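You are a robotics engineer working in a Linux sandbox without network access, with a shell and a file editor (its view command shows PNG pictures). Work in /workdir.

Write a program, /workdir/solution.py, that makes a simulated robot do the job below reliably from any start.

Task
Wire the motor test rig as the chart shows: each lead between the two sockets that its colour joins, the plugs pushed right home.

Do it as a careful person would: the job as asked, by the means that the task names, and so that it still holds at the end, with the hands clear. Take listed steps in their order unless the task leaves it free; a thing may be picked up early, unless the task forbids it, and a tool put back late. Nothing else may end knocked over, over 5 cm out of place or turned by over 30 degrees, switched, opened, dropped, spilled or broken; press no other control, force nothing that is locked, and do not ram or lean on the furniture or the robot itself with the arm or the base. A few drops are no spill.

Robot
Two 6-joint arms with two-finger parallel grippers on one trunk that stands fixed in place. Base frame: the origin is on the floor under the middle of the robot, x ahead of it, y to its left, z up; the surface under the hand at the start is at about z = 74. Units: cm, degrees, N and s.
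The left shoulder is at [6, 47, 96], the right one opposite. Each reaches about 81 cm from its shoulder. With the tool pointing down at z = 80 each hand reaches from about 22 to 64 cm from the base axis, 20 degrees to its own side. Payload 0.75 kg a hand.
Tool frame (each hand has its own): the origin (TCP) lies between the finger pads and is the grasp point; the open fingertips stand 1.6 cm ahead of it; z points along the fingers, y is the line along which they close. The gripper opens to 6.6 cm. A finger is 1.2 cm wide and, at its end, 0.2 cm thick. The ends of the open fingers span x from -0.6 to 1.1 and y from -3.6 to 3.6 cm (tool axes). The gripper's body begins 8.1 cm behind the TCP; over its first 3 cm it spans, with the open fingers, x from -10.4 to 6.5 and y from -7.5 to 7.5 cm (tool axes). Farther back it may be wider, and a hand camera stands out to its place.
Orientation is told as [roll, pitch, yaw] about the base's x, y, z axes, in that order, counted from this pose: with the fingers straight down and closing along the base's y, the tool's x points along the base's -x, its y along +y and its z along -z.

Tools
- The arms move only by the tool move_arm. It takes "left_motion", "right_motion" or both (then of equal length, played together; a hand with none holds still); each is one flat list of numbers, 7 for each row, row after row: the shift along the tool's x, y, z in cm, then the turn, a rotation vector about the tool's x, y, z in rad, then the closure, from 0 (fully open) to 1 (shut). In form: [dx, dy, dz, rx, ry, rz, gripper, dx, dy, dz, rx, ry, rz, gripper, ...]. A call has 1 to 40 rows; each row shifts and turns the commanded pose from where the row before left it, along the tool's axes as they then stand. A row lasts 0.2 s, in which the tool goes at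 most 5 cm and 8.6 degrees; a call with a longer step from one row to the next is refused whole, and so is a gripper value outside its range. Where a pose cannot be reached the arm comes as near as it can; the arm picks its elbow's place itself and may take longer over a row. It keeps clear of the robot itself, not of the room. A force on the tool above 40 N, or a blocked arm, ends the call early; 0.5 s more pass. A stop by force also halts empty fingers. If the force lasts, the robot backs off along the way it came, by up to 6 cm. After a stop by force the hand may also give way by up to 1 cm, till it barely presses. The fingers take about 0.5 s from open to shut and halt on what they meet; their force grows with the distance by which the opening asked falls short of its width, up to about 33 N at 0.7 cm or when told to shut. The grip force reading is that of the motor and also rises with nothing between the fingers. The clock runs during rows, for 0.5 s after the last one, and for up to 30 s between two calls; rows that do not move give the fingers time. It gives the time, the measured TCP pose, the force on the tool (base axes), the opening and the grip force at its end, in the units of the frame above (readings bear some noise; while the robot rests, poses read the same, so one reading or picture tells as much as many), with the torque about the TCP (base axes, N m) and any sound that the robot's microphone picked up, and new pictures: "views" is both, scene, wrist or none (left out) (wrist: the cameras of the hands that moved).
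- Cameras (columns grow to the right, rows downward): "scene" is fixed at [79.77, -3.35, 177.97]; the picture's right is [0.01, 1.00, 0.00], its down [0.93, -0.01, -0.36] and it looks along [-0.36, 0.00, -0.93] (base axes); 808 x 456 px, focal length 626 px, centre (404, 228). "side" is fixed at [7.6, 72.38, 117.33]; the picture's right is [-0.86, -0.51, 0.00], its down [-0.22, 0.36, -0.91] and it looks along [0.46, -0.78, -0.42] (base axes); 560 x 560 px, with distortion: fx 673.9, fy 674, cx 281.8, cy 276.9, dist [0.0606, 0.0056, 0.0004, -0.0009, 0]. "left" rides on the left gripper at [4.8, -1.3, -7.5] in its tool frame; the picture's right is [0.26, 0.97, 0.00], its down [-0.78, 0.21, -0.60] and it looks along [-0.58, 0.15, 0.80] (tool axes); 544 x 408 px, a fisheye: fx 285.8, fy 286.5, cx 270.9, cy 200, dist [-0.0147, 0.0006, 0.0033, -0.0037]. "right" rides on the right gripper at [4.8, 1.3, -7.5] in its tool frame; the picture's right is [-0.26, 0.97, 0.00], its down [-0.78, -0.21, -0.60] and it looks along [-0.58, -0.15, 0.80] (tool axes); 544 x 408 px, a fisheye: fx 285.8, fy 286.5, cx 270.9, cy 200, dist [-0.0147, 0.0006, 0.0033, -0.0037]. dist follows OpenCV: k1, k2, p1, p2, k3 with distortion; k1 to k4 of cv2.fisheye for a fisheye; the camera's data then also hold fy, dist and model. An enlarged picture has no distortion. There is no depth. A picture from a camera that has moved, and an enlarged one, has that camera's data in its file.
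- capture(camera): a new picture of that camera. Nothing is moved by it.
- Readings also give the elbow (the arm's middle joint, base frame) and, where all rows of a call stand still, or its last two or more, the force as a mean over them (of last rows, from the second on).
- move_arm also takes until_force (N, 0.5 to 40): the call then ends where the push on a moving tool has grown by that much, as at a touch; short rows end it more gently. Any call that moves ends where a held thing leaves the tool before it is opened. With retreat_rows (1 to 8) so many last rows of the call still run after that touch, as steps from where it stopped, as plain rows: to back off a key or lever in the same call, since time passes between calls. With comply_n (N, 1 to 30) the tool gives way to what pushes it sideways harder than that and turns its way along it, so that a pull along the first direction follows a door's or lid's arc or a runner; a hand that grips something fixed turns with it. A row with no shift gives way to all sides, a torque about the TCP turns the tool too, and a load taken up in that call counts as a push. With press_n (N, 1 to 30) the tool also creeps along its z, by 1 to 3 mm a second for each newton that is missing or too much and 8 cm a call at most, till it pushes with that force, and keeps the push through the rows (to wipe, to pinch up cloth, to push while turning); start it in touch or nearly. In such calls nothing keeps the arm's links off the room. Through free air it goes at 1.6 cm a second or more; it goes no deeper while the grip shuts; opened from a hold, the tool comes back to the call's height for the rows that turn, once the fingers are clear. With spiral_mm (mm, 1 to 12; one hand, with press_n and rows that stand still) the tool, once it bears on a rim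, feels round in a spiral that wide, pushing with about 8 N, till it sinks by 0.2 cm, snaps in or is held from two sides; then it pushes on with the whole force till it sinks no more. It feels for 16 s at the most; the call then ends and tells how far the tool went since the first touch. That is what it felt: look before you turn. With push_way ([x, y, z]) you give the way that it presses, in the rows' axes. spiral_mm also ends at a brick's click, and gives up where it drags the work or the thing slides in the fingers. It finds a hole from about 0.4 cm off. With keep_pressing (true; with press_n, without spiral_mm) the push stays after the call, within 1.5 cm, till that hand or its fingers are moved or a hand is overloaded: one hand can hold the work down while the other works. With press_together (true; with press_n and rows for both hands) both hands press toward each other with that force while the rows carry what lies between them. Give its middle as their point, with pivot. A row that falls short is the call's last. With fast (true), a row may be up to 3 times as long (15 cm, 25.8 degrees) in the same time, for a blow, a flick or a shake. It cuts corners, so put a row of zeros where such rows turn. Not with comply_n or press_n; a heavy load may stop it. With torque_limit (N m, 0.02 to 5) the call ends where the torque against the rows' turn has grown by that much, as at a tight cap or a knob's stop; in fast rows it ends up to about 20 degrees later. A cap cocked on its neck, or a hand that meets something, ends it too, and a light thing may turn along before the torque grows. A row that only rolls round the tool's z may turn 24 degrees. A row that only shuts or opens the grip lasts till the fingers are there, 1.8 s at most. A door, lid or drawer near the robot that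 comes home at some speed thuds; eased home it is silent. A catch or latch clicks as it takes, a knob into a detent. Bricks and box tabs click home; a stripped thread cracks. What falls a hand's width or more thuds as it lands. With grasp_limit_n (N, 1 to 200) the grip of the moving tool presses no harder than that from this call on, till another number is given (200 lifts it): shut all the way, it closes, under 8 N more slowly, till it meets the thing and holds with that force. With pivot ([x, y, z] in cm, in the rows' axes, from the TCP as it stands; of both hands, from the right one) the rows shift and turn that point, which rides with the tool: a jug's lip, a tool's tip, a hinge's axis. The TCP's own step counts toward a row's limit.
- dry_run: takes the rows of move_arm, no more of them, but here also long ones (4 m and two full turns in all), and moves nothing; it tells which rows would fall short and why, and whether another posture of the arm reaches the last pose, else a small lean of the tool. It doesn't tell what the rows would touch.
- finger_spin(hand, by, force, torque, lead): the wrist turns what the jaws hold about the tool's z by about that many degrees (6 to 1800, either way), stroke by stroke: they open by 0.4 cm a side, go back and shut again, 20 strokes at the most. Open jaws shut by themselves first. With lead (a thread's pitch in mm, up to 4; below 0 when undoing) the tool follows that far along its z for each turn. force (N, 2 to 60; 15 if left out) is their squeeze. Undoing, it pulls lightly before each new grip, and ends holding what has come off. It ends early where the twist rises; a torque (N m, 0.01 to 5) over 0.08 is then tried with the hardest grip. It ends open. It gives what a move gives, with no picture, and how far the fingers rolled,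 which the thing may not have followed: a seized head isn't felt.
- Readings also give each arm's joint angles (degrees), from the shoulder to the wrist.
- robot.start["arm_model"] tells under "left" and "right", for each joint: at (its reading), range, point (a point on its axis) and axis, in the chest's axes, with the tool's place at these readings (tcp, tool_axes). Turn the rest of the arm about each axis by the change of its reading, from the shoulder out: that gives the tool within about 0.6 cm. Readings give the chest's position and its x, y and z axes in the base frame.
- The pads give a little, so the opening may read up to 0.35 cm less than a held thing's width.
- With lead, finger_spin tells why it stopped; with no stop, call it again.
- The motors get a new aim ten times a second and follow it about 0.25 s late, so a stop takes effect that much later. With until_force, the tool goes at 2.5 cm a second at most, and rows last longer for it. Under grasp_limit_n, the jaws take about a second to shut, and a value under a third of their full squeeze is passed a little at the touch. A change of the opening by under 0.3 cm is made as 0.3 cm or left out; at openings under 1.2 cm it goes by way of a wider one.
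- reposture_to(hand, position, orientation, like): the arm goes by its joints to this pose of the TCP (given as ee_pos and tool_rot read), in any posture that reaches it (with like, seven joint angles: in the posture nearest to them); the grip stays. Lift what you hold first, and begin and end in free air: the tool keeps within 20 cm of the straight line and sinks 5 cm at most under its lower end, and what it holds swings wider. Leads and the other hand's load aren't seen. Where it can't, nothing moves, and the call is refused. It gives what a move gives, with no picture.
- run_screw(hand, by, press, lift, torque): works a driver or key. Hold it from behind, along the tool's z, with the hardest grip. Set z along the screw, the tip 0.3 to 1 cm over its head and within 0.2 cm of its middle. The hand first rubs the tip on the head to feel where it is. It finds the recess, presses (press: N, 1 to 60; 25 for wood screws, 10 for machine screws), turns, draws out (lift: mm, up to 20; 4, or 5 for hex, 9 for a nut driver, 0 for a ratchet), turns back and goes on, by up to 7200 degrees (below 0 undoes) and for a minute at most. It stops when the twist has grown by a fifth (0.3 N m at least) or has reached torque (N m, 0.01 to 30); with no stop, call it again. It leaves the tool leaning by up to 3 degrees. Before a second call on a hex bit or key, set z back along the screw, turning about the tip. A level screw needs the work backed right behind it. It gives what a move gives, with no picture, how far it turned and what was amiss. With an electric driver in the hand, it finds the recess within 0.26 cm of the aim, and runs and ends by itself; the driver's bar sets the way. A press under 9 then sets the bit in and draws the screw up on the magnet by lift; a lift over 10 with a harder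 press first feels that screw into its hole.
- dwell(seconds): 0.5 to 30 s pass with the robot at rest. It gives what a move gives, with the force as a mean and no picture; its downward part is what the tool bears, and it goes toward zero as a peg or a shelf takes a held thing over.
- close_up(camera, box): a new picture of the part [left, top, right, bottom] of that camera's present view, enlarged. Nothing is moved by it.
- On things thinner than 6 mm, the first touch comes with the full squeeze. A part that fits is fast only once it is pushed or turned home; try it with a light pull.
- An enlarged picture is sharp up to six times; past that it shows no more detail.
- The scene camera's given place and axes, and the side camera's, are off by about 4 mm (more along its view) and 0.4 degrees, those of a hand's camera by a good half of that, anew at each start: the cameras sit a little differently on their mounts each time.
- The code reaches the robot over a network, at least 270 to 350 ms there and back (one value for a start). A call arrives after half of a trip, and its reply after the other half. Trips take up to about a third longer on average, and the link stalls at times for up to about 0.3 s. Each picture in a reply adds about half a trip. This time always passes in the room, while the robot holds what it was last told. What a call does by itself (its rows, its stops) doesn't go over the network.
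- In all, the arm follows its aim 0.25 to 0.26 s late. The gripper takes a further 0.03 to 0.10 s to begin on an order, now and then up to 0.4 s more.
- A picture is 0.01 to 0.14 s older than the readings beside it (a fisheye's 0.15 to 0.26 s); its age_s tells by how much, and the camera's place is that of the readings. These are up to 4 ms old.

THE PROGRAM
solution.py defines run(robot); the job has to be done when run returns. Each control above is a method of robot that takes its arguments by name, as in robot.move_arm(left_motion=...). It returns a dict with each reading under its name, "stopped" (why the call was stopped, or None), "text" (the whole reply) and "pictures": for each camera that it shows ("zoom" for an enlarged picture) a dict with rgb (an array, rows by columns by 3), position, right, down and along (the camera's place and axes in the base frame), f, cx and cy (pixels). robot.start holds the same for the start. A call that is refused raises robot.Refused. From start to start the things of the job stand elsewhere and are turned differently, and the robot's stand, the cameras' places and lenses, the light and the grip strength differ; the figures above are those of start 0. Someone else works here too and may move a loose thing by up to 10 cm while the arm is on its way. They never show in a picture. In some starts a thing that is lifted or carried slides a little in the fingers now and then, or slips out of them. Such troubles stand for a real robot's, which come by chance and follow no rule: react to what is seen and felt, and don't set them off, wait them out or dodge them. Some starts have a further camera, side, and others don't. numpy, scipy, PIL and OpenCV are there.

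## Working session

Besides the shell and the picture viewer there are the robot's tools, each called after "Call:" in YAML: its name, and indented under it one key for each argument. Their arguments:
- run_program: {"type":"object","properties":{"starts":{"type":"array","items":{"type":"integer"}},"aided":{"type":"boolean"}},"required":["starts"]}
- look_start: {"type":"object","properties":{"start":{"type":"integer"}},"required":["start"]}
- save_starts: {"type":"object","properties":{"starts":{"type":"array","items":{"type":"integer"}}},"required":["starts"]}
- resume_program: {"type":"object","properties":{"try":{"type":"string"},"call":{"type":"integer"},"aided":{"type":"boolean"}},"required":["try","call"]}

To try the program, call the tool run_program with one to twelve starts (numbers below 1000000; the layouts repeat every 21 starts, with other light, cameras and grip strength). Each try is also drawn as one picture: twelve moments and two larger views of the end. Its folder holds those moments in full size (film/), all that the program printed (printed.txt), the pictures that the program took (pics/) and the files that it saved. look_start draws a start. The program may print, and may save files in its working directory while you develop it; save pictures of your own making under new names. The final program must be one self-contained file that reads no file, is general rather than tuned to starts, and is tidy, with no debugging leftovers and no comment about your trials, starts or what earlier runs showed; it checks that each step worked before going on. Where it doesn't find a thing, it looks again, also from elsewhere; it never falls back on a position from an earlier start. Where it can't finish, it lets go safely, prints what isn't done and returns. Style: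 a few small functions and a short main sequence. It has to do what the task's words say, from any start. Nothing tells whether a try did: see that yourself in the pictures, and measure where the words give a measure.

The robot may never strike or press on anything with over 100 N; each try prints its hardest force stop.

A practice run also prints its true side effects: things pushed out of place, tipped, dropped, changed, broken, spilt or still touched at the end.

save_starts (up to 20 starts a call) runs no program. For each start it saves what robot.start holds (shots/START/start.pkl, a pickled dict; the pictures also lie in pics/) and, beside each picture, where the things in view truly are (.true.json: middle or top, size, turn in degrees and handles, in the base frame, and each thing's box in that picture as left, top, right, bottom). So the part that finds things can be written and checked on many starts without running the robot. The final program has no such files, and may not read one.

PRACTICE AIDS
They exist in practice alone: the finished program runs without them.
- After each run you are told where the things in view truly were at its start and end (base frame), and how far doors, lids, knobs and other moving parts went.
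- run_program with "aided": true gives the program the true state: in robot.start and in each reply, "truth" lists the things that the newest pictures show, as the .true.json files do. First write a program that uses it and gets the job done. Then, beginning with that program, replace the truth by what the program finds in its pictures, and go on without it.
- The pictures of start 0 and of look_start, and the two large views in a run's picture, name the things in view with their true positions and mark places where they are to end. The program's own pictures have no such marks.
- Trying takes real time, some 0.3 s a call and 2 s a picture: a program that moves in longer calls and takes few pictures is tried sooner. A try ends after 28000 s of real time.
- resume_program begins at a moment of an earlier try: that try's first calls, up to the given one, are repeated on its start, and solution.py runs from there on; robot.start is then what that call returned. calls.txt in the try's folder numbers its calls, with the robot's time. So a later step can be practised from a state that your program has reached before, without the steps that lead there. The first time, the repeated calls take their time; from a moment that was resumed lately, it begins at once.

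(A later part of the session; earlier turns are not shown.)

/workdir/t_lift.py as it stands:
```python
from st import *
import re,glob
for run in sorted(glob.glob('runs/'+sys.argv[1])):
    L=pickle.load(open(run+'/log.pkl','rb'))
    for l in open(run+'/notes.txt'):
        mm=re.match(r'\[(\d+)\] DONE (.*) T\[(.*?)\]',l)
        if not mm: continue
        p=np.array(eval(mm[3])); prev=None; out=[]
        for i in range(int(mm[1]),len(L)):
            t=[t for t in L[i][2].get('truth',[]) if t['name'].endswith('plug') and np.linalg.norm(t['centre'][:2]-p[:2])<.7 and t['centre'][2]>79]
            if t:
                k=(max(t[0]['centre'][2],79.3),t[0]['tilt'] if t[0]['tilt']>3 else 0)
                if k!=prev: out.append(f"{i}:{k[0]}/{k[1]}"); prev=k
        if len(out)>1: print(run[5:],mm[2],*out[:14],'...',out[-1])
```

```bash
cd /workdir; python3 sm.py $(ls runs | grep '^038_') | grep -v "^ *[0-9]* ok  [A-Z +-]* c[0-9.]*\( i[0-9]*[LR][ldt]\)*[.?]v[-!T]*R[-!]*(79.[23])$" | cut -c1-520; python3 t_lift.py '038_*'
```

```text
038_start101
   382 ok  SPEED WIPER  c0 i291Rl#<301 the held thing left th> c0 i315Rk i328Rt.v-!R!!(79.3)
  ...  AS--- A AS--- AS--- AS--- AS--- AS--- AS--- AS--- AS---
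038_start102
   498 ok  MOTOR +      c0 i118Ll i139Rt.<176 the plug has turned in> c0 i i i i i i i i i<241 noplug> c0 i i i i i i i i i<303 noplug> c0 i i i i i i i i i<367 noplug> c0 i378Rt#<401 the held thing left th> c0 i415Rl i438Rt.v--R--!!!(79.3)
   831 ok  METER COM    c1.0B c0 i731Ll i754Rt.v--R-!!!(79.3)R------(79.3)
   1095 ok  SWITCH IN    c0 i989Lt<1014 the plug has turned in> c0 i1033Lt.v--R--!!!(79.3)
  ...  c0.0 i i i i i i i i i<1161 noplug> c0.0 i i i i i i i i i<1223 noplug> c0.0 i i i i i i i i i<1287 noplug> c0.0 i i i i i i i i i<1351 noplug> c0.0 i i i i i i i i i<1414 noplug> c0.0 i i i i i i i i i<1478 noplug> c0.0 i i i i i i i i i<1542 noplug> c0.0 i i i i i i i i i<1606 noplug>
038_start103
   399 ok  SPEED WIPER  c2.55 i279Rt.<314 the plug has turned in> c2.06 i334Rt.v--R--!!!(79.2)
   766 ok  SPEED LOW    c0.57B c1.52 i667Lt.v--R---!!!(79.5)R------(79.5)R------(79.3)
  ...  AS--- AS--- AS--- AS--- AS--- A AS--- AS--- AS--- AS---
038_start104
   298 ok  MOTOR +      c0 i197Rl i221Rt.v--R--(79.5)R-!!!(79.3)
   472 ok  SPEED WIPER  c0 i311Rl i332Rt<353 slip> c2.4 i372Rt<398 the plug lies askew in> c0 i417Rt.v--R-!!!(79.2)
   573 ok  MOTOR -      c0.72B c0.2B c2.01 i518Rd.v--R--!!!(79.3)
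  ...  AS--- AS--- AS--- AS--- AS--- AS--- AS--- AS--- AS--- AS---
038_start105
   510 ok  SUPPLY -     c0.89 i420Rl i441Rd.v--R-!!!(79.3)R------(79.3)
  ...  AS--- AS--- AS--- AS--- AS--- A AS--- AS--- AS--- AS---
038_start108
   235 ok  METER A      c0 i93Ll i<123 gone> c0 i134Rt<158 the plug lies askew in> c0 i177Rt.v-!R!!(79.3)
   456 ok  MOTOR -      c2.53 i385Rd.x.v--R!!(79.3)
   814 ok  METER COM    c0 i469Rt.v--R----(79.5)R------(79.5)R-----(79.5)R--- PULL <577 the plug stops short o> c0 i i i i i i i i i<646 noplug> c0 i i i i i i i i i<707 noplug> c0 i i725Rl<730 notthere> c0 i741Lt.v--R--!!!(79.3)
  ...  c2.2 i i<1040 nohand> c2.4 i i i i i i i i i<1105 noplug> c2.2 i i i i i i i i i<1168 noplug> c2.4 i i i i i i i i i<1231 noplug> c2.4 i i i i i i i i i<1296 noplug> c2.4 i i i i i i i i i<1359 noplug> c2.2 i i i i i i i i i<1422 noplug> c2.2 i i i i i i i i i<1485 noplug>
038_start109
   462 ok  MOTOR -      c1.0B c2.69 i375Rl i397Rt.v--R--!!!(79.3)
   736 ok  SPEED LOW    c0.28B c0.8B c2.2 i663Lt.v--R--!!!(79.3)
  ...  AS--- AS--- AS--- AS--- AS--- A AS--- AS--- AS--- AS---
038_start114
   387 ok  SPEED WIPER  c0 i287Rt<311 the plug lies askew in> c0 i330Rt.v--R-!!!(79.2)
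  ...  AS--- AS--- AS--- AS--- AS--- A AS--- AS--- AS--- AS---
038_start118
   1095 ok  SUPPLY +     GONE:SUPPLY-  c2.0 i i i i818Ll<833 nogrip># GONE:SUPPLY+  c0.89 i847Ll#<853 short> c1.97 i i870Rl#<877 short> c2.42 i i894Rl#<903 the arm was blocked (h> AS--- A AS--- AS--- AS--- AS--- AS--- AS--- c0 i1025Ll i1046Ld.v--R-!!!(79.3)
  ...  c0.2 i i i i i i i i i<1160 noplug> c0.4 i i i i i i i i i<1223 noplug> c1.98 i i i i i i i i<1279 noplug> c2.13 i i i i i i i i i<1340 noplug> c0.4 i i i i i i i i i<1401 noplug> c2.13 i i i i i i<1444 nohand> c0.2 i i i i i i i i i<1507 noplug> c0.2 i i i i i i i i i<1570 nohand>
038_start94
   495 ok  SUPPLY -     c0.57B c0 i415Rl i439Lt.v--R!!(79.3)
   605 ok  METER COM    c1.41 i508Ll i528Rt.v--R--!!!(79.3)R------(79.3)
   727 ok  SPEED LOW    c0 i i i i i642Ll i666Lt.v--R--!!!(79.3)
  ...  AS--- AS--- AS--- AS--- AS--- AS--- A AS--- AS--- AS---
038_start101 SUPPLY + 777:79.3/0 926:79.4/4 927:79.4/0 966:79.3/0 ... 966:79.3/0
038_start103 SPEED LOW 766:79.3/0 931:79.5/0 1020:79.3/0 ... 1020:79.3/0
038_start105 MOTOR - 407:79.3/0 844:79.3/5 845:79.3/0 ... 845:79.3/0
038_start118 MOTOR + 265:79.3/0 897:79.3/5 898:79.3/8 899:79.3/9 902:79.3/10 903:79.3/7 904:79.3/0 ... 904:79.3/0
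038_start118 SUPPLY - 465:79.3/0 975:79.3/6 976:79.3/7 982:79.3/0 983:79.3/4 984:79.3/0 ... 984:79.3/0
038_start118 SUPPLY + 713:79.3/0 827:79.3/4 831:79.3/0 835:79.3/7 836:79.3/0 1058:88.9/0 1060:82.3/0 1067:81.8/0 1068:82.7/0 1069:81.7/0 1070:81.5/0 1071:81.1/0 1072:79.9/0 1074:79.8/0 ... 1084:79.3/0
```

```bash
cd /workdir && ls && wc -l src/*.py && cat src/a_base.py src/b_arm.py src/c_rig.py
```

```text
build.sh
cal.pkl
cal2.pkl
chk.py
col.py
devlib.py
devwrap.py
e10.py
e11.py
e12.py
e8.py
e9.py
ed.py
face.png
fr.py
fric.py
gaps.pkl
geo.py
held.pkl
hist.py
home.pkl
ins.py
jseq.py
kin.py
lands.py
last.sh
look.pkl
m.py
mk_held.py
mk_tilt.py
mk_tilt2.py
mont.py
nt.sh
nthere.py
old
pics
pics.py
play.py
replay.py
resume.py
runs
seg.sh
shots
sm.py
snaps.py
solution.py
sounds.py
src
st.py
start0
stats.py
stiff.py
stiff2.py
t_c2.py
t_c3.py
t_chart.py
t_cord.py
t_cord2.py
t_fake.py
t_fit.py
t_gap0.py
t_gap1.py
t_gap2.py
t_h2.py
t_h3.py
t_h4.py
t_half.py
t_held.py
t_home.py
t_lift.py
t_map.py
t_merit.py
t_next.py
t_nm.py
t_order.py
t_order2.py
t_plan.py
t_pr.py
t_push.py
t_push2.py
t_rank.py
t_s1.py
t_s2.py
t_seat.py
t_snap2.py
t_sock.py
t_spots.py
t_stand.py
t_tilt.py
t_tl1.py
t_tl2.py
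t_tl3.py
t_tl4.py
t_tl5.py
t_tl6.py
t_tmp.py
t_tmp2.py
t_touch.py
t_v1.py
t_v2.py
t_v3.py
tilt.pkl
tilt2.pkl
tilt3.pkl
tl.py
trk.py
trk2.py
v
vis.py
wayp.py
x_again.py
x_half.py
x_trap.py
  132 src/a_base.py
  232 src/b_arm.py
  168 src/c_rig.py
  239 src/d_see.py
  162 src/e_plan.py
  490 src/f_job.py
 1423 total
"""Wires the motor test rig as its chart shows.

The rig serves as the target on which both arms are calibrated. A plug is taken off the table with
the hand leaning over its cord, so that the hand, leaning the other way, holds it upright. A plug
that can't be taken so where it lies is first laid out in front of the rig.
Lengths are in cm, angles in degrees; poses are 4 x 4 matrices in the base frame.
"""
import contextlib
import itertools

import cv2
import numpy as np
from scipy.optimize import least_squares
from scipy.spatial.transform import Rotation

TABLE, DECK, HIGH = 74.0, 78.15, 90.0  # heights of the table, of the modules' tops and of travel
UP = np.array([0.0, 0.0, 1.0])


class Setback(Exception):
    """A step didn't work; the plug is looked for and tried anew."""


# ---------------------------------------------------------------- geometry

inv, norm = np.linalg.inv, np.linalg.norm


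def first(option):
    return option[0]


def unit(v):
    return v / norm(v, axis=-1, keepdims=True)


def rot(axes, angles):
    return Rotation.from_euler(axes, angles, degrees=True).as_matrix()


def rotvec(T):
    return Rotation.from_matrix(T[:3, :3]).as_rotvec()


def pose(R=np.eye(3), p=(0, 0, 0)):
    T = np.eye(4)
    T[:3, :3], T[:3, 3] = R, p
    return T


def twist(x):
    return pose(Rotation.from_rotvec(x[:3]).as_matrix(), x[3:])


def shifted(T, by):
    return pose(p=by) @ T


def raised(T, height):
    return shifted(T, max(height - T[2, 3], 0) * UP)


def apply(T, points):
    return np.asarray(points, float) @ T[:3, :3].T + T[:3, 3]


def beyond(x, y, box):
    """How far a point lies beyond each side of a box: (x from, x to, y from, y to)."""
    return np.array([box[0] - x, x - box[1], box[2] - y, y - box[3]])


def inside(x, y, box, margin=0.0):
    return beyond(x, y, box).max(0) < margin


DOWN = np.diag([-1.0, 1.0, -1.0])


def leaning(heading, lean):
    """Tool axes with the fingers leaning toward the heading and the camera on the other side."""
    return rot("ZY", [heading, -lean]) @ DOWN


class View:
    """An undistorted picture with its camera's pose T."""

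    def __init__(self, pic):
        u, _, v = np.linalg.svd(np.column_stack([pic["right"], pic["down"], pic["along"]]))
        self.rgb, self.T = pic["rgb"], pose(u @ v, pic["position"])
        self.K = np.array([[pic["f"], 0, pic["cx"] - .5], [0, pic["f"], pic["cy"] - .5], [0, 0, 1]])

    def pixels(self, points, T=None):
        q = apply(inv(self.T if T is None else T), points) @ self.K.T
        return q[..., :2] / np.maximum(q[..., 2:], 1e-3)

    def on_plane(self, px, plane):
        """The x and y at which the pixels' rays meet the plane."""
        q = np.c_[px, np.ones(len(px))] @ inv(self.homography(plane)).T
        return q[:, :2] / q[:, 2:]

    def homography(self, plane):
        return self.K @ (inv(self.T) @ plane)[:3, [0, 1, 3]]

    def sample(self, image, points):
        """The image's values where a grid of points shows; 0 outside the picture."""
        return cv2.remap(image, np.float32(self.pixels(points)), None, cv2.INTER_LINEAR)

    def cover(self, solids):
        """Where convex solids, given by their corners, show."""
        mask = np.zeros(self.rgb.shape[:2], np.uint8)
        for corners in solids:
            hull = cv2.convexHull(np.int32(np.clip(self.pixels(corners), -9999, 9999) * 8))
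            cv2.fillConvexPoly(mask, hull, 1, shift=3)
        return mask > 0


def grid(scale, box):
    """The x and y of the pixels of a top view, at so many pixels per cm."""
    return np.mgrid[box[0]:box[1]:1 / scale, box[2]:box[3]:1 / scale]


def correlate(image, patch, mask):
    score = cv2.matchTemplate(image, patch, cv2.TM_CCOEFF_NORMED, mask=np.uint8(mask))
    return np.where(np.abs(score) <= 1, score, 0)


def best_of(score):
    return np.unravel_index(np.argmax(score), score.shape)


def disc(radius):
    return cv2.getStructuringElement(cv2.MORPH_ELLIPSE, (2 * round(radius) + 1,) * 2)


# ---------------------------------------------------------------- the arms

WRIST_AXES = rot("Y", -90) @ DOWN
STIFFNESS = np.array([550, 550, 550, 200, 200, 200])  # of the joints, in N cm per degree
PICTURE = np.array([544, 408])
WIDE, NEAR, HELD = (70, 0, 474, 330), (130, 0, 410, 240), (171, 40, 371, 240)  # parts of a hand camera's picture
HALVES = (75, 0, 290, 120), (252, 0, 467, 120)
FINGERTIP = [(x, y, 1.6) for x in (-.12, .87) for y in (0, .2)]
FINGER = [*FINGERTIP, (-2.2, .55, -5), (1.9, .45, -5), (-2.2, 3, -5), (2.3, 3, -5)]
KNUCKLE = list(itertools.product((-2.3, 2.9), (.65, 3.4), (-6.6, -4.8)))
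PALM = [list(itertools.product((-2, 2), (-7.5, 7.5), (-8.1, -11))),
        [(x, y, z) for x, z in ((5.4, -6.7), (6.2, -7.9), (0, -9)) for y in (-3.3, 3.3)],  # camera
        [(x, y, z) for x, z in ((-9.7, -9.3), (-11.1, -11.6), (0, -9)) for y in (-3.3, 3.3)]]  # bracket


def jaws(width, parts=(FINGER, KNUCKLE)):
    """The corners of the fingers' parts, in the tool's frame."""
    return [(np.array(part) + (0, width / 2, 0)) * (1, side, 1) for part in parts for side in (1, -1)]


class Arm:
    """One arm. Its poses are the true ones: those of the joints' readings plus their calibrated offsets."""

    def __init__(self, robot, side):
        self.robot, self.side, self.sign = robot, side, 1 if side == "left" else -1
        model = robot.start["arm_model"][side]
        shoulder, elbow, wrist, tcp = np.array([*(model["point"][i] for i in (1, 3, 5)), model["tcp"]])
        self.shoulder = shoulder + robot.start["chest position"]
        self.links = norm([elbow - shoulder, wrist - elbow, tcp - wrist], axis=1)
        self.crook = np.degrees(np.arccos(unit(elbow - shoulder)[2])) - model["at"][1]
        self.shoulder_end = model["range"][1][1]
        self.offsets, self.mount_error = np.zeros(6), np.zeros(6)
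        self.grip, self.held, self.snapped, self.tugged = 0.0, np.eye(4), False, False
        self.take_in(robot.start)
        self.aim = self.reading
        camera = View(robot.start["pictures"][side])
        self.mount, self.lens = inv(self.reading) @ camera.T, camera.K

    def take_in(self, reply):
        self.reading = pose(rot("xyz", reply[self.side + "_tool_rot"]) @ DOWN, reply[self.side + "_ee_pos"])
        self.width, self.force = reply[self.side + "_gripper_width"], np.array(reply[self.side + "_wrist_force"])

    def forward(self, q):
        upper, fore = rot("ZY", [[q[0], q[1] + self.crook - 90], [q[0], q[1] + q[2] - 90]])
        R = fore @ rot("XYX", q[3:]) @ WRIST_AXES
        return pose(R, self.shoulder + self.links @ [upper[:, 0], fore[:, 0], R[:, 2]])

    def joints(self, T):
        """Elbow up, wrist bent the usual way; beyond reach, the all but stretched arm."""
        upper, fore, hand = self.links
        w = T[:3, 3] - hand * T[:3, 2] - self.shoulder
        r = min(norm(w), upper + fore - .3)
        a, b = np.degrees(np.arccos([(upper ** 2 + r * r - fore ** 2) / (2 * upper * r),
                                     (fore ** 2 + r * r - upper ** 2) / (2 * fore * r)]))
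        heading, rise = np.degrees([np.arctan2(w[1], w[0]), np.arcsin(unit(w)[2])])
        M = rot("ZY", [heading, b - rise]).T @ T[:3, :3] @ WRIST_AXES.T
        wrist = np.arctan2(M[1, 0], -M[2, 0]), np.arccos(np.clip(M[0, 0], -1, 1)), np.arctan2(M[0, 1], M[0, 2])
        return np.r_[heading, 90 - rise - a - self.crook, a + b + self.crook, np.degrees(wrist)]

    def ease(self, T):
        """By how many degrees the pose is clear of the joints' ends and of the singular postures."""
        q = self.joints(T) - self.offsets
        return min(self.shoulder_end - q[1], q[1] + 45, (q[2] - self.crook - 20) / 2, 140 - q[2],
                   105 - abs(q[3]), q[4] - 14, 116 - q[4], 165 - abs(q[5]))

    @property
    def tool(self):
        return self.forward(self.joints(self.reading) + self.offsets)

    @property
    def plug(self):
        return self.tool @ self.held

    def camera(self, q):
        return self.forward(q + self.offsets) @ self.mount @ twist(self.mount_error)

    def send(self, rows, **options):
        try:
            reply = self.robot.move_arm(**{self.side + "_motion": np.ravel(rows).tolist()}, **options)
        except self.robot.Refused as refusal:
            self.aim = self.reading
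            raise Setback(str(refusal)) from refusal
        self.take_in(reply)
        self.snapped |= "snap" in reply["text"]
        self.stopped = reply["stopped"] or ("out of reach" in reply["text"] and "the arm fell short")

    def play(self, path, rest=0, **options):
        """Runs the commanded pose along the path, then holds it for so many rows."""
        steps = [inv(a) @ b for a, b in zip([self.aim] + path, path)] + [np.eye(4)] * rest
        self.aim = path[-1] if path else self.aim
        for i in range(0, len(steps), 40):
            self.send([(*s[:3, 3], *rotvec(s), self.grip) for s in steps[i:i + 40]], **options)
            if self.stopped:
                if "sank" not in self.stopped: dbg("STOP", self.stopped[:90])
                self.aim = self.reading
                break

    def go(self, path, rest=0):
        """Runs a path on which nothing should stop the arm."""
        self.play(path, rest)
        if self.stopped:
            self.tugged |= "force" in self.stopped or "blocked" in self.stopped
            raise Setback(self.stopped)

    def line(self, goal, step):
        """A straight path of commanded poses."""
        turn, shift = rotvec(inv(self.aim) @ goal), goal[:3, 3] - self.aim[:3, 3]
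        n = int(max(norm(shift) / step, norm(turn) / .12)) + 1
        return [shifted(self.aim @ twist(np.r_[turn * t, 0, 0, 0]), shift * t) for t in np.arange(1, n + 1) / n]

    def sweep(self, q0, q1, floor=0):
        """A path on which all joints turn evenly, raised where it dips under the floor."""
        n = int(np.abs(q1 - q0).max() / 9) + 1
        while True:
            path = [raised(self.forward(q), floor) for q in np.linspace(q0, q1, n + 1)]
            steps = [inv(a) @ b for a, b in zip(path, path[1:])]
            excess = max(max(norm(s[:3, 3]) / 3.5, norm(rotvec(s)) / .14) for s in steps)
            if excess <= 1:
                return path[1:]
            n = int(n * excess) + 1

    def travel(self, goal, rest=1):
        """Goes up, across and down to the goal."""
        self.aim = self.reading
        here, there = self.joints(self.aim), self.joints(goal) - self.offsets
        over_here, over_there = (self.joints(raised(self.forward(q), HIGH)) for q in (here, there))
        floor = min(self.forward(over_here)[2, 3], self.forward(over_there)[2, 3], HIGH)
        path = self.sweep(here, over_here) + self.sweep(over_here, over_there, floor) + self.sweep(over_there, there)
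        try:
            self.go(path, rest)
        except Setback as setback:
            if "force" in str(setback):
                self.retrace([self.forward(here), *path])
            raise

    def retrace(self, path):
        """Goes back to the beginning of a path and draws back from there, which frees the hand of a cord."""
        reached = np.argmin([norm(T - self.reading) for T in path])
        self.play(self.line(path[reached], 1) + path[:reached][::-1])
        self.draw_back(8)

    def draw_back(self, by):
        self.play(self.line(self.aim @ pose(p=(0, 0, -by)), 1))

    def nudge(self, by, step=1.5):
        self.go(self.line(shifted(self.aim, by), step))

    def head_for(self, goal, step=.7):
        self.go(self.line(self.aim @ inv(self.tool) @ goal, step))

    def settle(self, goal, within, point):
        """Goes straight to the goal; works against the joints' friction till the tool's point is there."""
        for attempt in range(9):
            miss = apply(goal, point) - apply(self.tool, point)
            miss[2] -= np.clip(miss[2], -.15, .15)
            if attempt < 2 and norm(rotvec(inv(self.tool) @ goal)) > .015:
                self.head_for(goal)
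            elif norm(miss) > within:
                self.nudge(.75 * miss, .7)
            else:
                break
        dbg("settle", attempt, apply(goal, point) - apply(self.tool, point), np.degrees(rotvec(goal @ inv(self.tool))))

    def press_down(self, force=4, **options):
        self.play([], 12, press_n=force, push_way=(-self.tool[2, :3]).tolist(), **options)

    def drag(self, goal, force):
        """Moves the commanded pose slowly to the goal, pressing down."""
        self.play(self.line(goal, .15), 1, press_n=force, push_way=(-self.tool[2, :3]).tolist())

    def bear(self, force):
        """Winds the joints up by as much as it takes for the tool to meet this force."""
        q = self.joints(self.reading)
        levers = np.degrees([(self.forward(q + turn) - self.forward(q))[:3, 3] for turn in np.eye(6)])
        self.play(self.line(self.forward(self.joints(self.aim) + levers @ (self.force - force) / STIFFNESS), .4))

    def relax(self):
        """Unwinds the joints, so that the tool presses on nothing."""
        for _ in range(4):
            self.bear(2 * UP)
            if norm(self.force) < 7:
                break
        self.aim = self.reading

    def open_to(self, width, rest=0):
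        """Sets the opening; without rows of rest, it changes during the next move."""
        self.grip = float(np.clip(1 - width / 6.6, 0, 1))
        if rest:
            self.play([], rest)

    def squeeze(self, force=200):
        self.play([], 3, grasp_limit_n=force)

    def regrip(self):
        """Lets go for a moment, too short for a springy cord to pull the plug away, and grips with full force."""
        self.send([(0, 0, 0, 0, 0, 0, grip) for grip in (1 - 1.5 / 6.6, 1, 1, 1)], grasp_limit_n=200)

    def look(self, box):
        view = View(self.robot.close_up(camera=self.side, box=list(box))["pictures"]["zoom"])
        view.arm, view.q, view.width = self, self.joints(view.T @ inv(self.mount)), self.width
        view.T, self.view = self.camera(view.q), view
        return view

    def zoom_on(self, point, size):
        """A picture of so many cm round a point."""
        ray, f = apply(inv(self.camera(self.joints(self.reading))), point), self.lens[0, 0]
        middle, half = self.lens[:2, 2] + f * np.arccos(unit(ray)[2]) * unit(ray[:2]), f * size / 2 / norm(ray)
        middle = np.clip(middle, half, PICTURE - half)
        return self.look(np.r_[middle - half, middle + half].astype(int).tolist())

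    def look_at(self, target, heading, lean, distance, box):
        """Points the fingers at the target, or as near to it as they can, and takes a picture."""
        R, homeward = leaning(heading, lean), unit((self.shoulder - target) * (1, 1, 0))
        goals = [pose(R, target - distance * R[:, 2] + shift * homeward) for shift in range(25)]
        self.travel(max(goals, key=lambda goal: min(self.ease(goal), 4)), 2)
        return self.look(box)

    def park(self):
        """Goes out of the way, to where the camera overlooks the arm's half of the table."""
        self.open_to(6.6)
        goal = pose(leaning(-15 * self.sign, 20), (34, 26 * self.sign, 117))
        if norm(self.tool[:3, 3] - goal[:3, 3]) > 3:
            self.travel(goal, 2)


def hidden(view, margin):
    """Where the fingers, grown by about the margin, hide a hand camera's view."""
    tool = view.T @ inv(view.arm.mount @ twist(view.arm.mount_error))
    mask = view.cover(apply(tool, part) for part in jaws(view.width))
    return cv2.dilate(np.uint8(mask), disc(margin * view.K[0, 0] / 10)) > 0


# ---------------------------------------------------------------- the rig

# In the rig's frame: x away from its user, y to the left, z = 0 on the modules' tops.
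# The sockets come in an order in which the plugs that are home leave the hand room for the next.
SOCKETS = {"SWITCH OUT": (-4.7, 5.8), "METER V": (4.7, -1.1), "METER A": (4.7, -4.9), "MOTOR +": (4.7, -9.1),
           "SPEED WIPER": (-4.7, -6.4), "MOTOR -": (4.7, -12.7), "SUPPLY -": (4.7, 7.9), "METER COM": (4.7, 2.7),
           "SPEED LOW": (-4.7, -2.4), "SPEED HIGH": (-4.7, -10.4), "SUPPLY +": (4.7, 11.9), "SWITCH IN": (-4.7, 10.2)}
RED_SOCKETS = ("SUPPLY +", "METER V", "METER A", "MOTOR +")
BOARD = (-7.1, 12.2, -15.1, 15.1)
MODULES = {(3.4, 11.6, 5.5, 14.2): (75, 110, 115), (3.4, 11.6, -6.9, 4.6): (215, 215, 200),
           (3.4, 11.6, -14.2, -7.7): (85, 85, 85), (-6.0, 1.5, 3.0, 12.9): (140, 140, 140),
           (-6.0, 1.5, -12.6, -0.2): (200, 190, 140)}  # with their colours
FITTINGS = {(-2.7, -0.7, 6.7, 9.3): DECK + .8, (-2.7, -0.7, -7.4, -5.4): DECK + 1.2,
            (6.8, 9.0, -13.7, -8.3): DECK + 2}  # rocker, knob and motor, with their heights
CHART = (14, 99, -33, 33)
SURROUNDINGS = {(-99, 99, -99, 99): TABLE, (-99, -28, -99, 99): 82, (-99, 99, -99, -47): 78,
                CHART: 90}  # the table, the robot's stand, the trays and the chart


def drawn_face(x, y):
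    """The rig's colours, seen from above."""
    face = np.full(x.shape + (3,), (110, 145, 165), np.uint8)
    face[inside(x, y, BOARD)] = 150, 120, 80
    for box, colour in MODULES.items():
        face[inside(x, y, box)] = colour
    for name, (sx, sy) in SOCKETS.items():
        r = np.hypot(x - sx, y - sy)
        face[r < .75] = (200, 70, 65) if name in RED_SOCKETS else 60
        face[r < .3] = 160
        face[r < .23] = 45
    return face


def search_rig(view):
    """The rig's rough pose, found by sliding its drawing over a top view."""
    x, y = grid(3, (6, 94, -44, 44))
    top, found = view.sample(view.rgb, np.dstack([x, y, 0 * x + DECK])), []
    for yaw in range(-45, 46, 3):
        u, v = np.tensordot(rot("Z", -yaw)[:2, :2], grid(9, (-17, 17, -17, 17)), 1)
        score = correlate(top, cv2.blur(drawn_face(u, v), (3, 3))[::3, ::3], inside(u, v, BOARD)[::3, ::3])
        at = best_of(score)
        found.append((score[at], pose(rot("Z", yaw), (x[at] + 17, y[at] + 17, DECK))))
    return max(found, key=first)


def peak(score):
    """The best match's shift (columns, rows) from the map's middle, or None."""
    i, j = best_of(score)
    if score[i, j] < .6 or not (0 < i < len(score) - 1 and 0 < j < len(score) - 1):
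        return None
    fine = [(a - c) / (2 * (a + c - 2 * b) - 1e-9) for a, b, c in (score[i, j - 1:j + 2], score[i - 1:i + 2, j])]
    return np.array([j, i]) + fine - len(score) // 2


class Rig:
    """The rig's pose T, the sightings of it that calibrate the arms, and how the work on it stands."""

    def __init__(self, T, arms):
        self.T, self.rough, self.arms, self.sightings = T, T, arms, []
        self.entered = {}  # for each socket with a pin in it: the arm that put it there, and the plug's pose at home
        self.plugged = {}  # for each socket with a plug right home: its colour
        self.snags = dict.fromkeys(SOCKETS, 0)  # how often a plug has stopped short of home
        self.tried, self.mishaps = [], []  # the tool's poses in the present attempt, and those that have failed

    def socket(self, name):
        return apply(self.T, (*SOCKETS[name], 0))

    def blocks(self):
        """Boxes with their tops' heights: those of the rig's body, and those of what stands on it."""
        body = [(BOARD, TABLE + 1), *((box, DECK) for box in MODULES)]
        plugs = [(np.repeat(SOCKETS[name], 2) + (-.6, .6, -.6, .6), DECK + 5.5) for name in self.plugged]
        return body, [*FITTINGS.items(), *plugs]

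    def ground(self, points):
        """The height of the table or of the rig under each point."""
        x, y, _ = np.moveaxis(apply(inv(self.T), points), -1, 0)
        return np.max([np.where(inside(x, y, box), top, TABLE) for box, top in self.blocks()[0]], 0)

    def edge_near(self, point):
        """How far a point lies outside the board, and the outward direction there."""
        gaps = beyond(*apply(inv(self.T), point)[:2], BOARD)
        return gaps.max(), self.T[:3, :2] @ ((-1, 0), (1, 0), (0, -1), (0, 1))[gaps.argmax()]

    def covers(self, view):
        """Where the rig's body shows in a view, and where the things on it do."""
        return [view.cover(apply(self.T, list(itertools.product(np.add(box[:2], (-.4, .4)), np.add(box[2:], (-.4, .4)),
                                                                (foot - DECK, top - DECK + .2)))) for box, top in blocks)
                for blocks, foot in zip(self.blocks(), (TABLE, DECK))]

    def match(self, view, reach):
        """For each socket in view, its name and how well its drawing matches at each shift."""
        rgb = np.pad(cv2.GaussianBlur(view.rgb, (0, 0), .7), ((reach, reach), (reach, reach), (0, 0)), "edge")
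        for name, (sx, sy) in SOCKETS.items():
            px = view.pixels(self.socket(name) + [(a, b, 0) for a in (-1, 1) for b in (-1, 1)])
            (u0, v0), (u1, v1) = np.floor(px.min(0)).astype(int), np.ceil(px.max(0)).astype(int)
            if min(u0, v0) < 0 or max(u1, v1) > min(view.rgb.shape[:2]) or v1 - v0 < 8:
                continue
            v, u = np.mgrid[3 * v0:3 * v1, 3 * u0:3 * u1] / 3
            x, y = view.on_plane(np.c_[u.ravel(), v.ravel()], self.T).T.reshape(2, *u.shape)
            patch = cv2.GaussianBlur(drawn_face(x, y), (0, 0), 2.5)[::3, ::3]
            window = rgb[v0:v1 + 2 * reach, u0:u1 + 2 * reach]
            yield name, correlate(window, patch, np.hypot(x - sx, y - sy)[::3, ::3] < 1.1)

    def sight(self, view, doubt):
        """Finds the sockets in a view whose pose is off by about doubt degrees; notes them if enough agree."""
        f, start, spread = view.K[0, 0], view.T, doubt * np.repeat([.01, .2], 3)
        maps = [score for _, score in self.match(view, int(f * np.radians(doubt)) + 5)]
        if not maps:
            return False
        votes = sum(cv2.dilate(np.maximum(m, 0) ** 3, disc(5)) for m in maps)
        dv, du = np.array(best_of(cv2.GaussianBlur(votes, (0, 0), 3))) - len(votes) // 2
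        x = np.array([dv / f, -du / f, 0, 0, 0, 0])
        for reach in (14, 5, 3):
            view.T = start @ twist(x)
            shifts = {name: peak(score) for name, score in self.match(view, reach)}
            names = np.array([name for name in shifts if shifts[name] is not None])
            if len(names) < 4:
                view.T = start
                return False
            points = np.array([self.socket(name) for name in names])
            px = view.pixels(points) + [shifts[name] for name in names]
            for width in (reach / 2, .6):
                x = least_squares(lambda x: np.r_[(view.pixels(points, start @ twist(x)) - px).ravel(), x / spread / 2],
                                  x, loss="cauchy", f_scale=width, x_scale=spread).x
        agree, view.T = norm(view.pixels(points, start @ twist(x)) - px, axis=1) < 1.5, start
        if agree.sum() >= 6:
            self.sightings.append((view, apply(inv(self.T), points[agree]), px[agree]))
        return agree.sum() >= 6

    def calibrate(self):
        """Fits the rig's pose, the joints' offsets and the cameras' mounts; gives the typical miss in pixels."""
        spread = np.r_[.03, 1, 1, np.tile(np.r_[1.5, .7, .7, 3, 3, 3, [.003] * 3, [.2] * 3], 2)]

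        def misfit(x):
            self.T = self.rough @ twist(np.r_[0, 0, x[:3], 0])
            for arm, part in zip(self.arms, x[3:].reshape(2, 12)):
                arm.offsets, arm.mount_error = part[:6].copy(), part[6:].copy()
            misses = [view.pixels(apply(self.T, points), view.arm.camera(view.q)) - px
                      for view, points, px in self.sightings]
            return np.r_[np.vstack(misses).ravel(), x / spread]

        x = least_squares(misfit, 0 * spread, x_scale=5 * spread, loss="soft_l1", f_scale=2, ftol=1e-5).x
        return np.median(np.abs(misfit(x)[:-len(x)]))


def survey(robot, arms):
    """Finds the rig and calibrates both arms on it."""
    for arm in arms:
        arm.offsets, arm.mount_error = np.zeros((2, 6))
        arm.park()
    score, T = search_rig(View(robot.capture(camera="scene")["pictures"]["scene"]))
    rig = Rig(T, arms)
    for arm in arms:
        good = 0
        for heading, lean in ((25, 20), (-10, 45), (-70, 45), (-60, 10), (-115, 10), (-35, 30), (0, 25), (-90, 30)):
            if good < 5:
                good += rig.sight(arm.look_at(T[:3, 3], heading * arm.sign, lean, 18, WIDE), 7)
        arm.park()
        dbg(arm.side, good)
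        if good < 3:
            raise Setback("the rig wasn't found")
    miss = rig.calibrate()
    dbg(score, miss, rig.T[:3, 3], arms[0].offsets, arms[0].mount_error, arms[1].offsets, arms[1].mount_error)
    if miss > 1:
        raise Setback("the pictures of the rig don't agree")
    return rig
```

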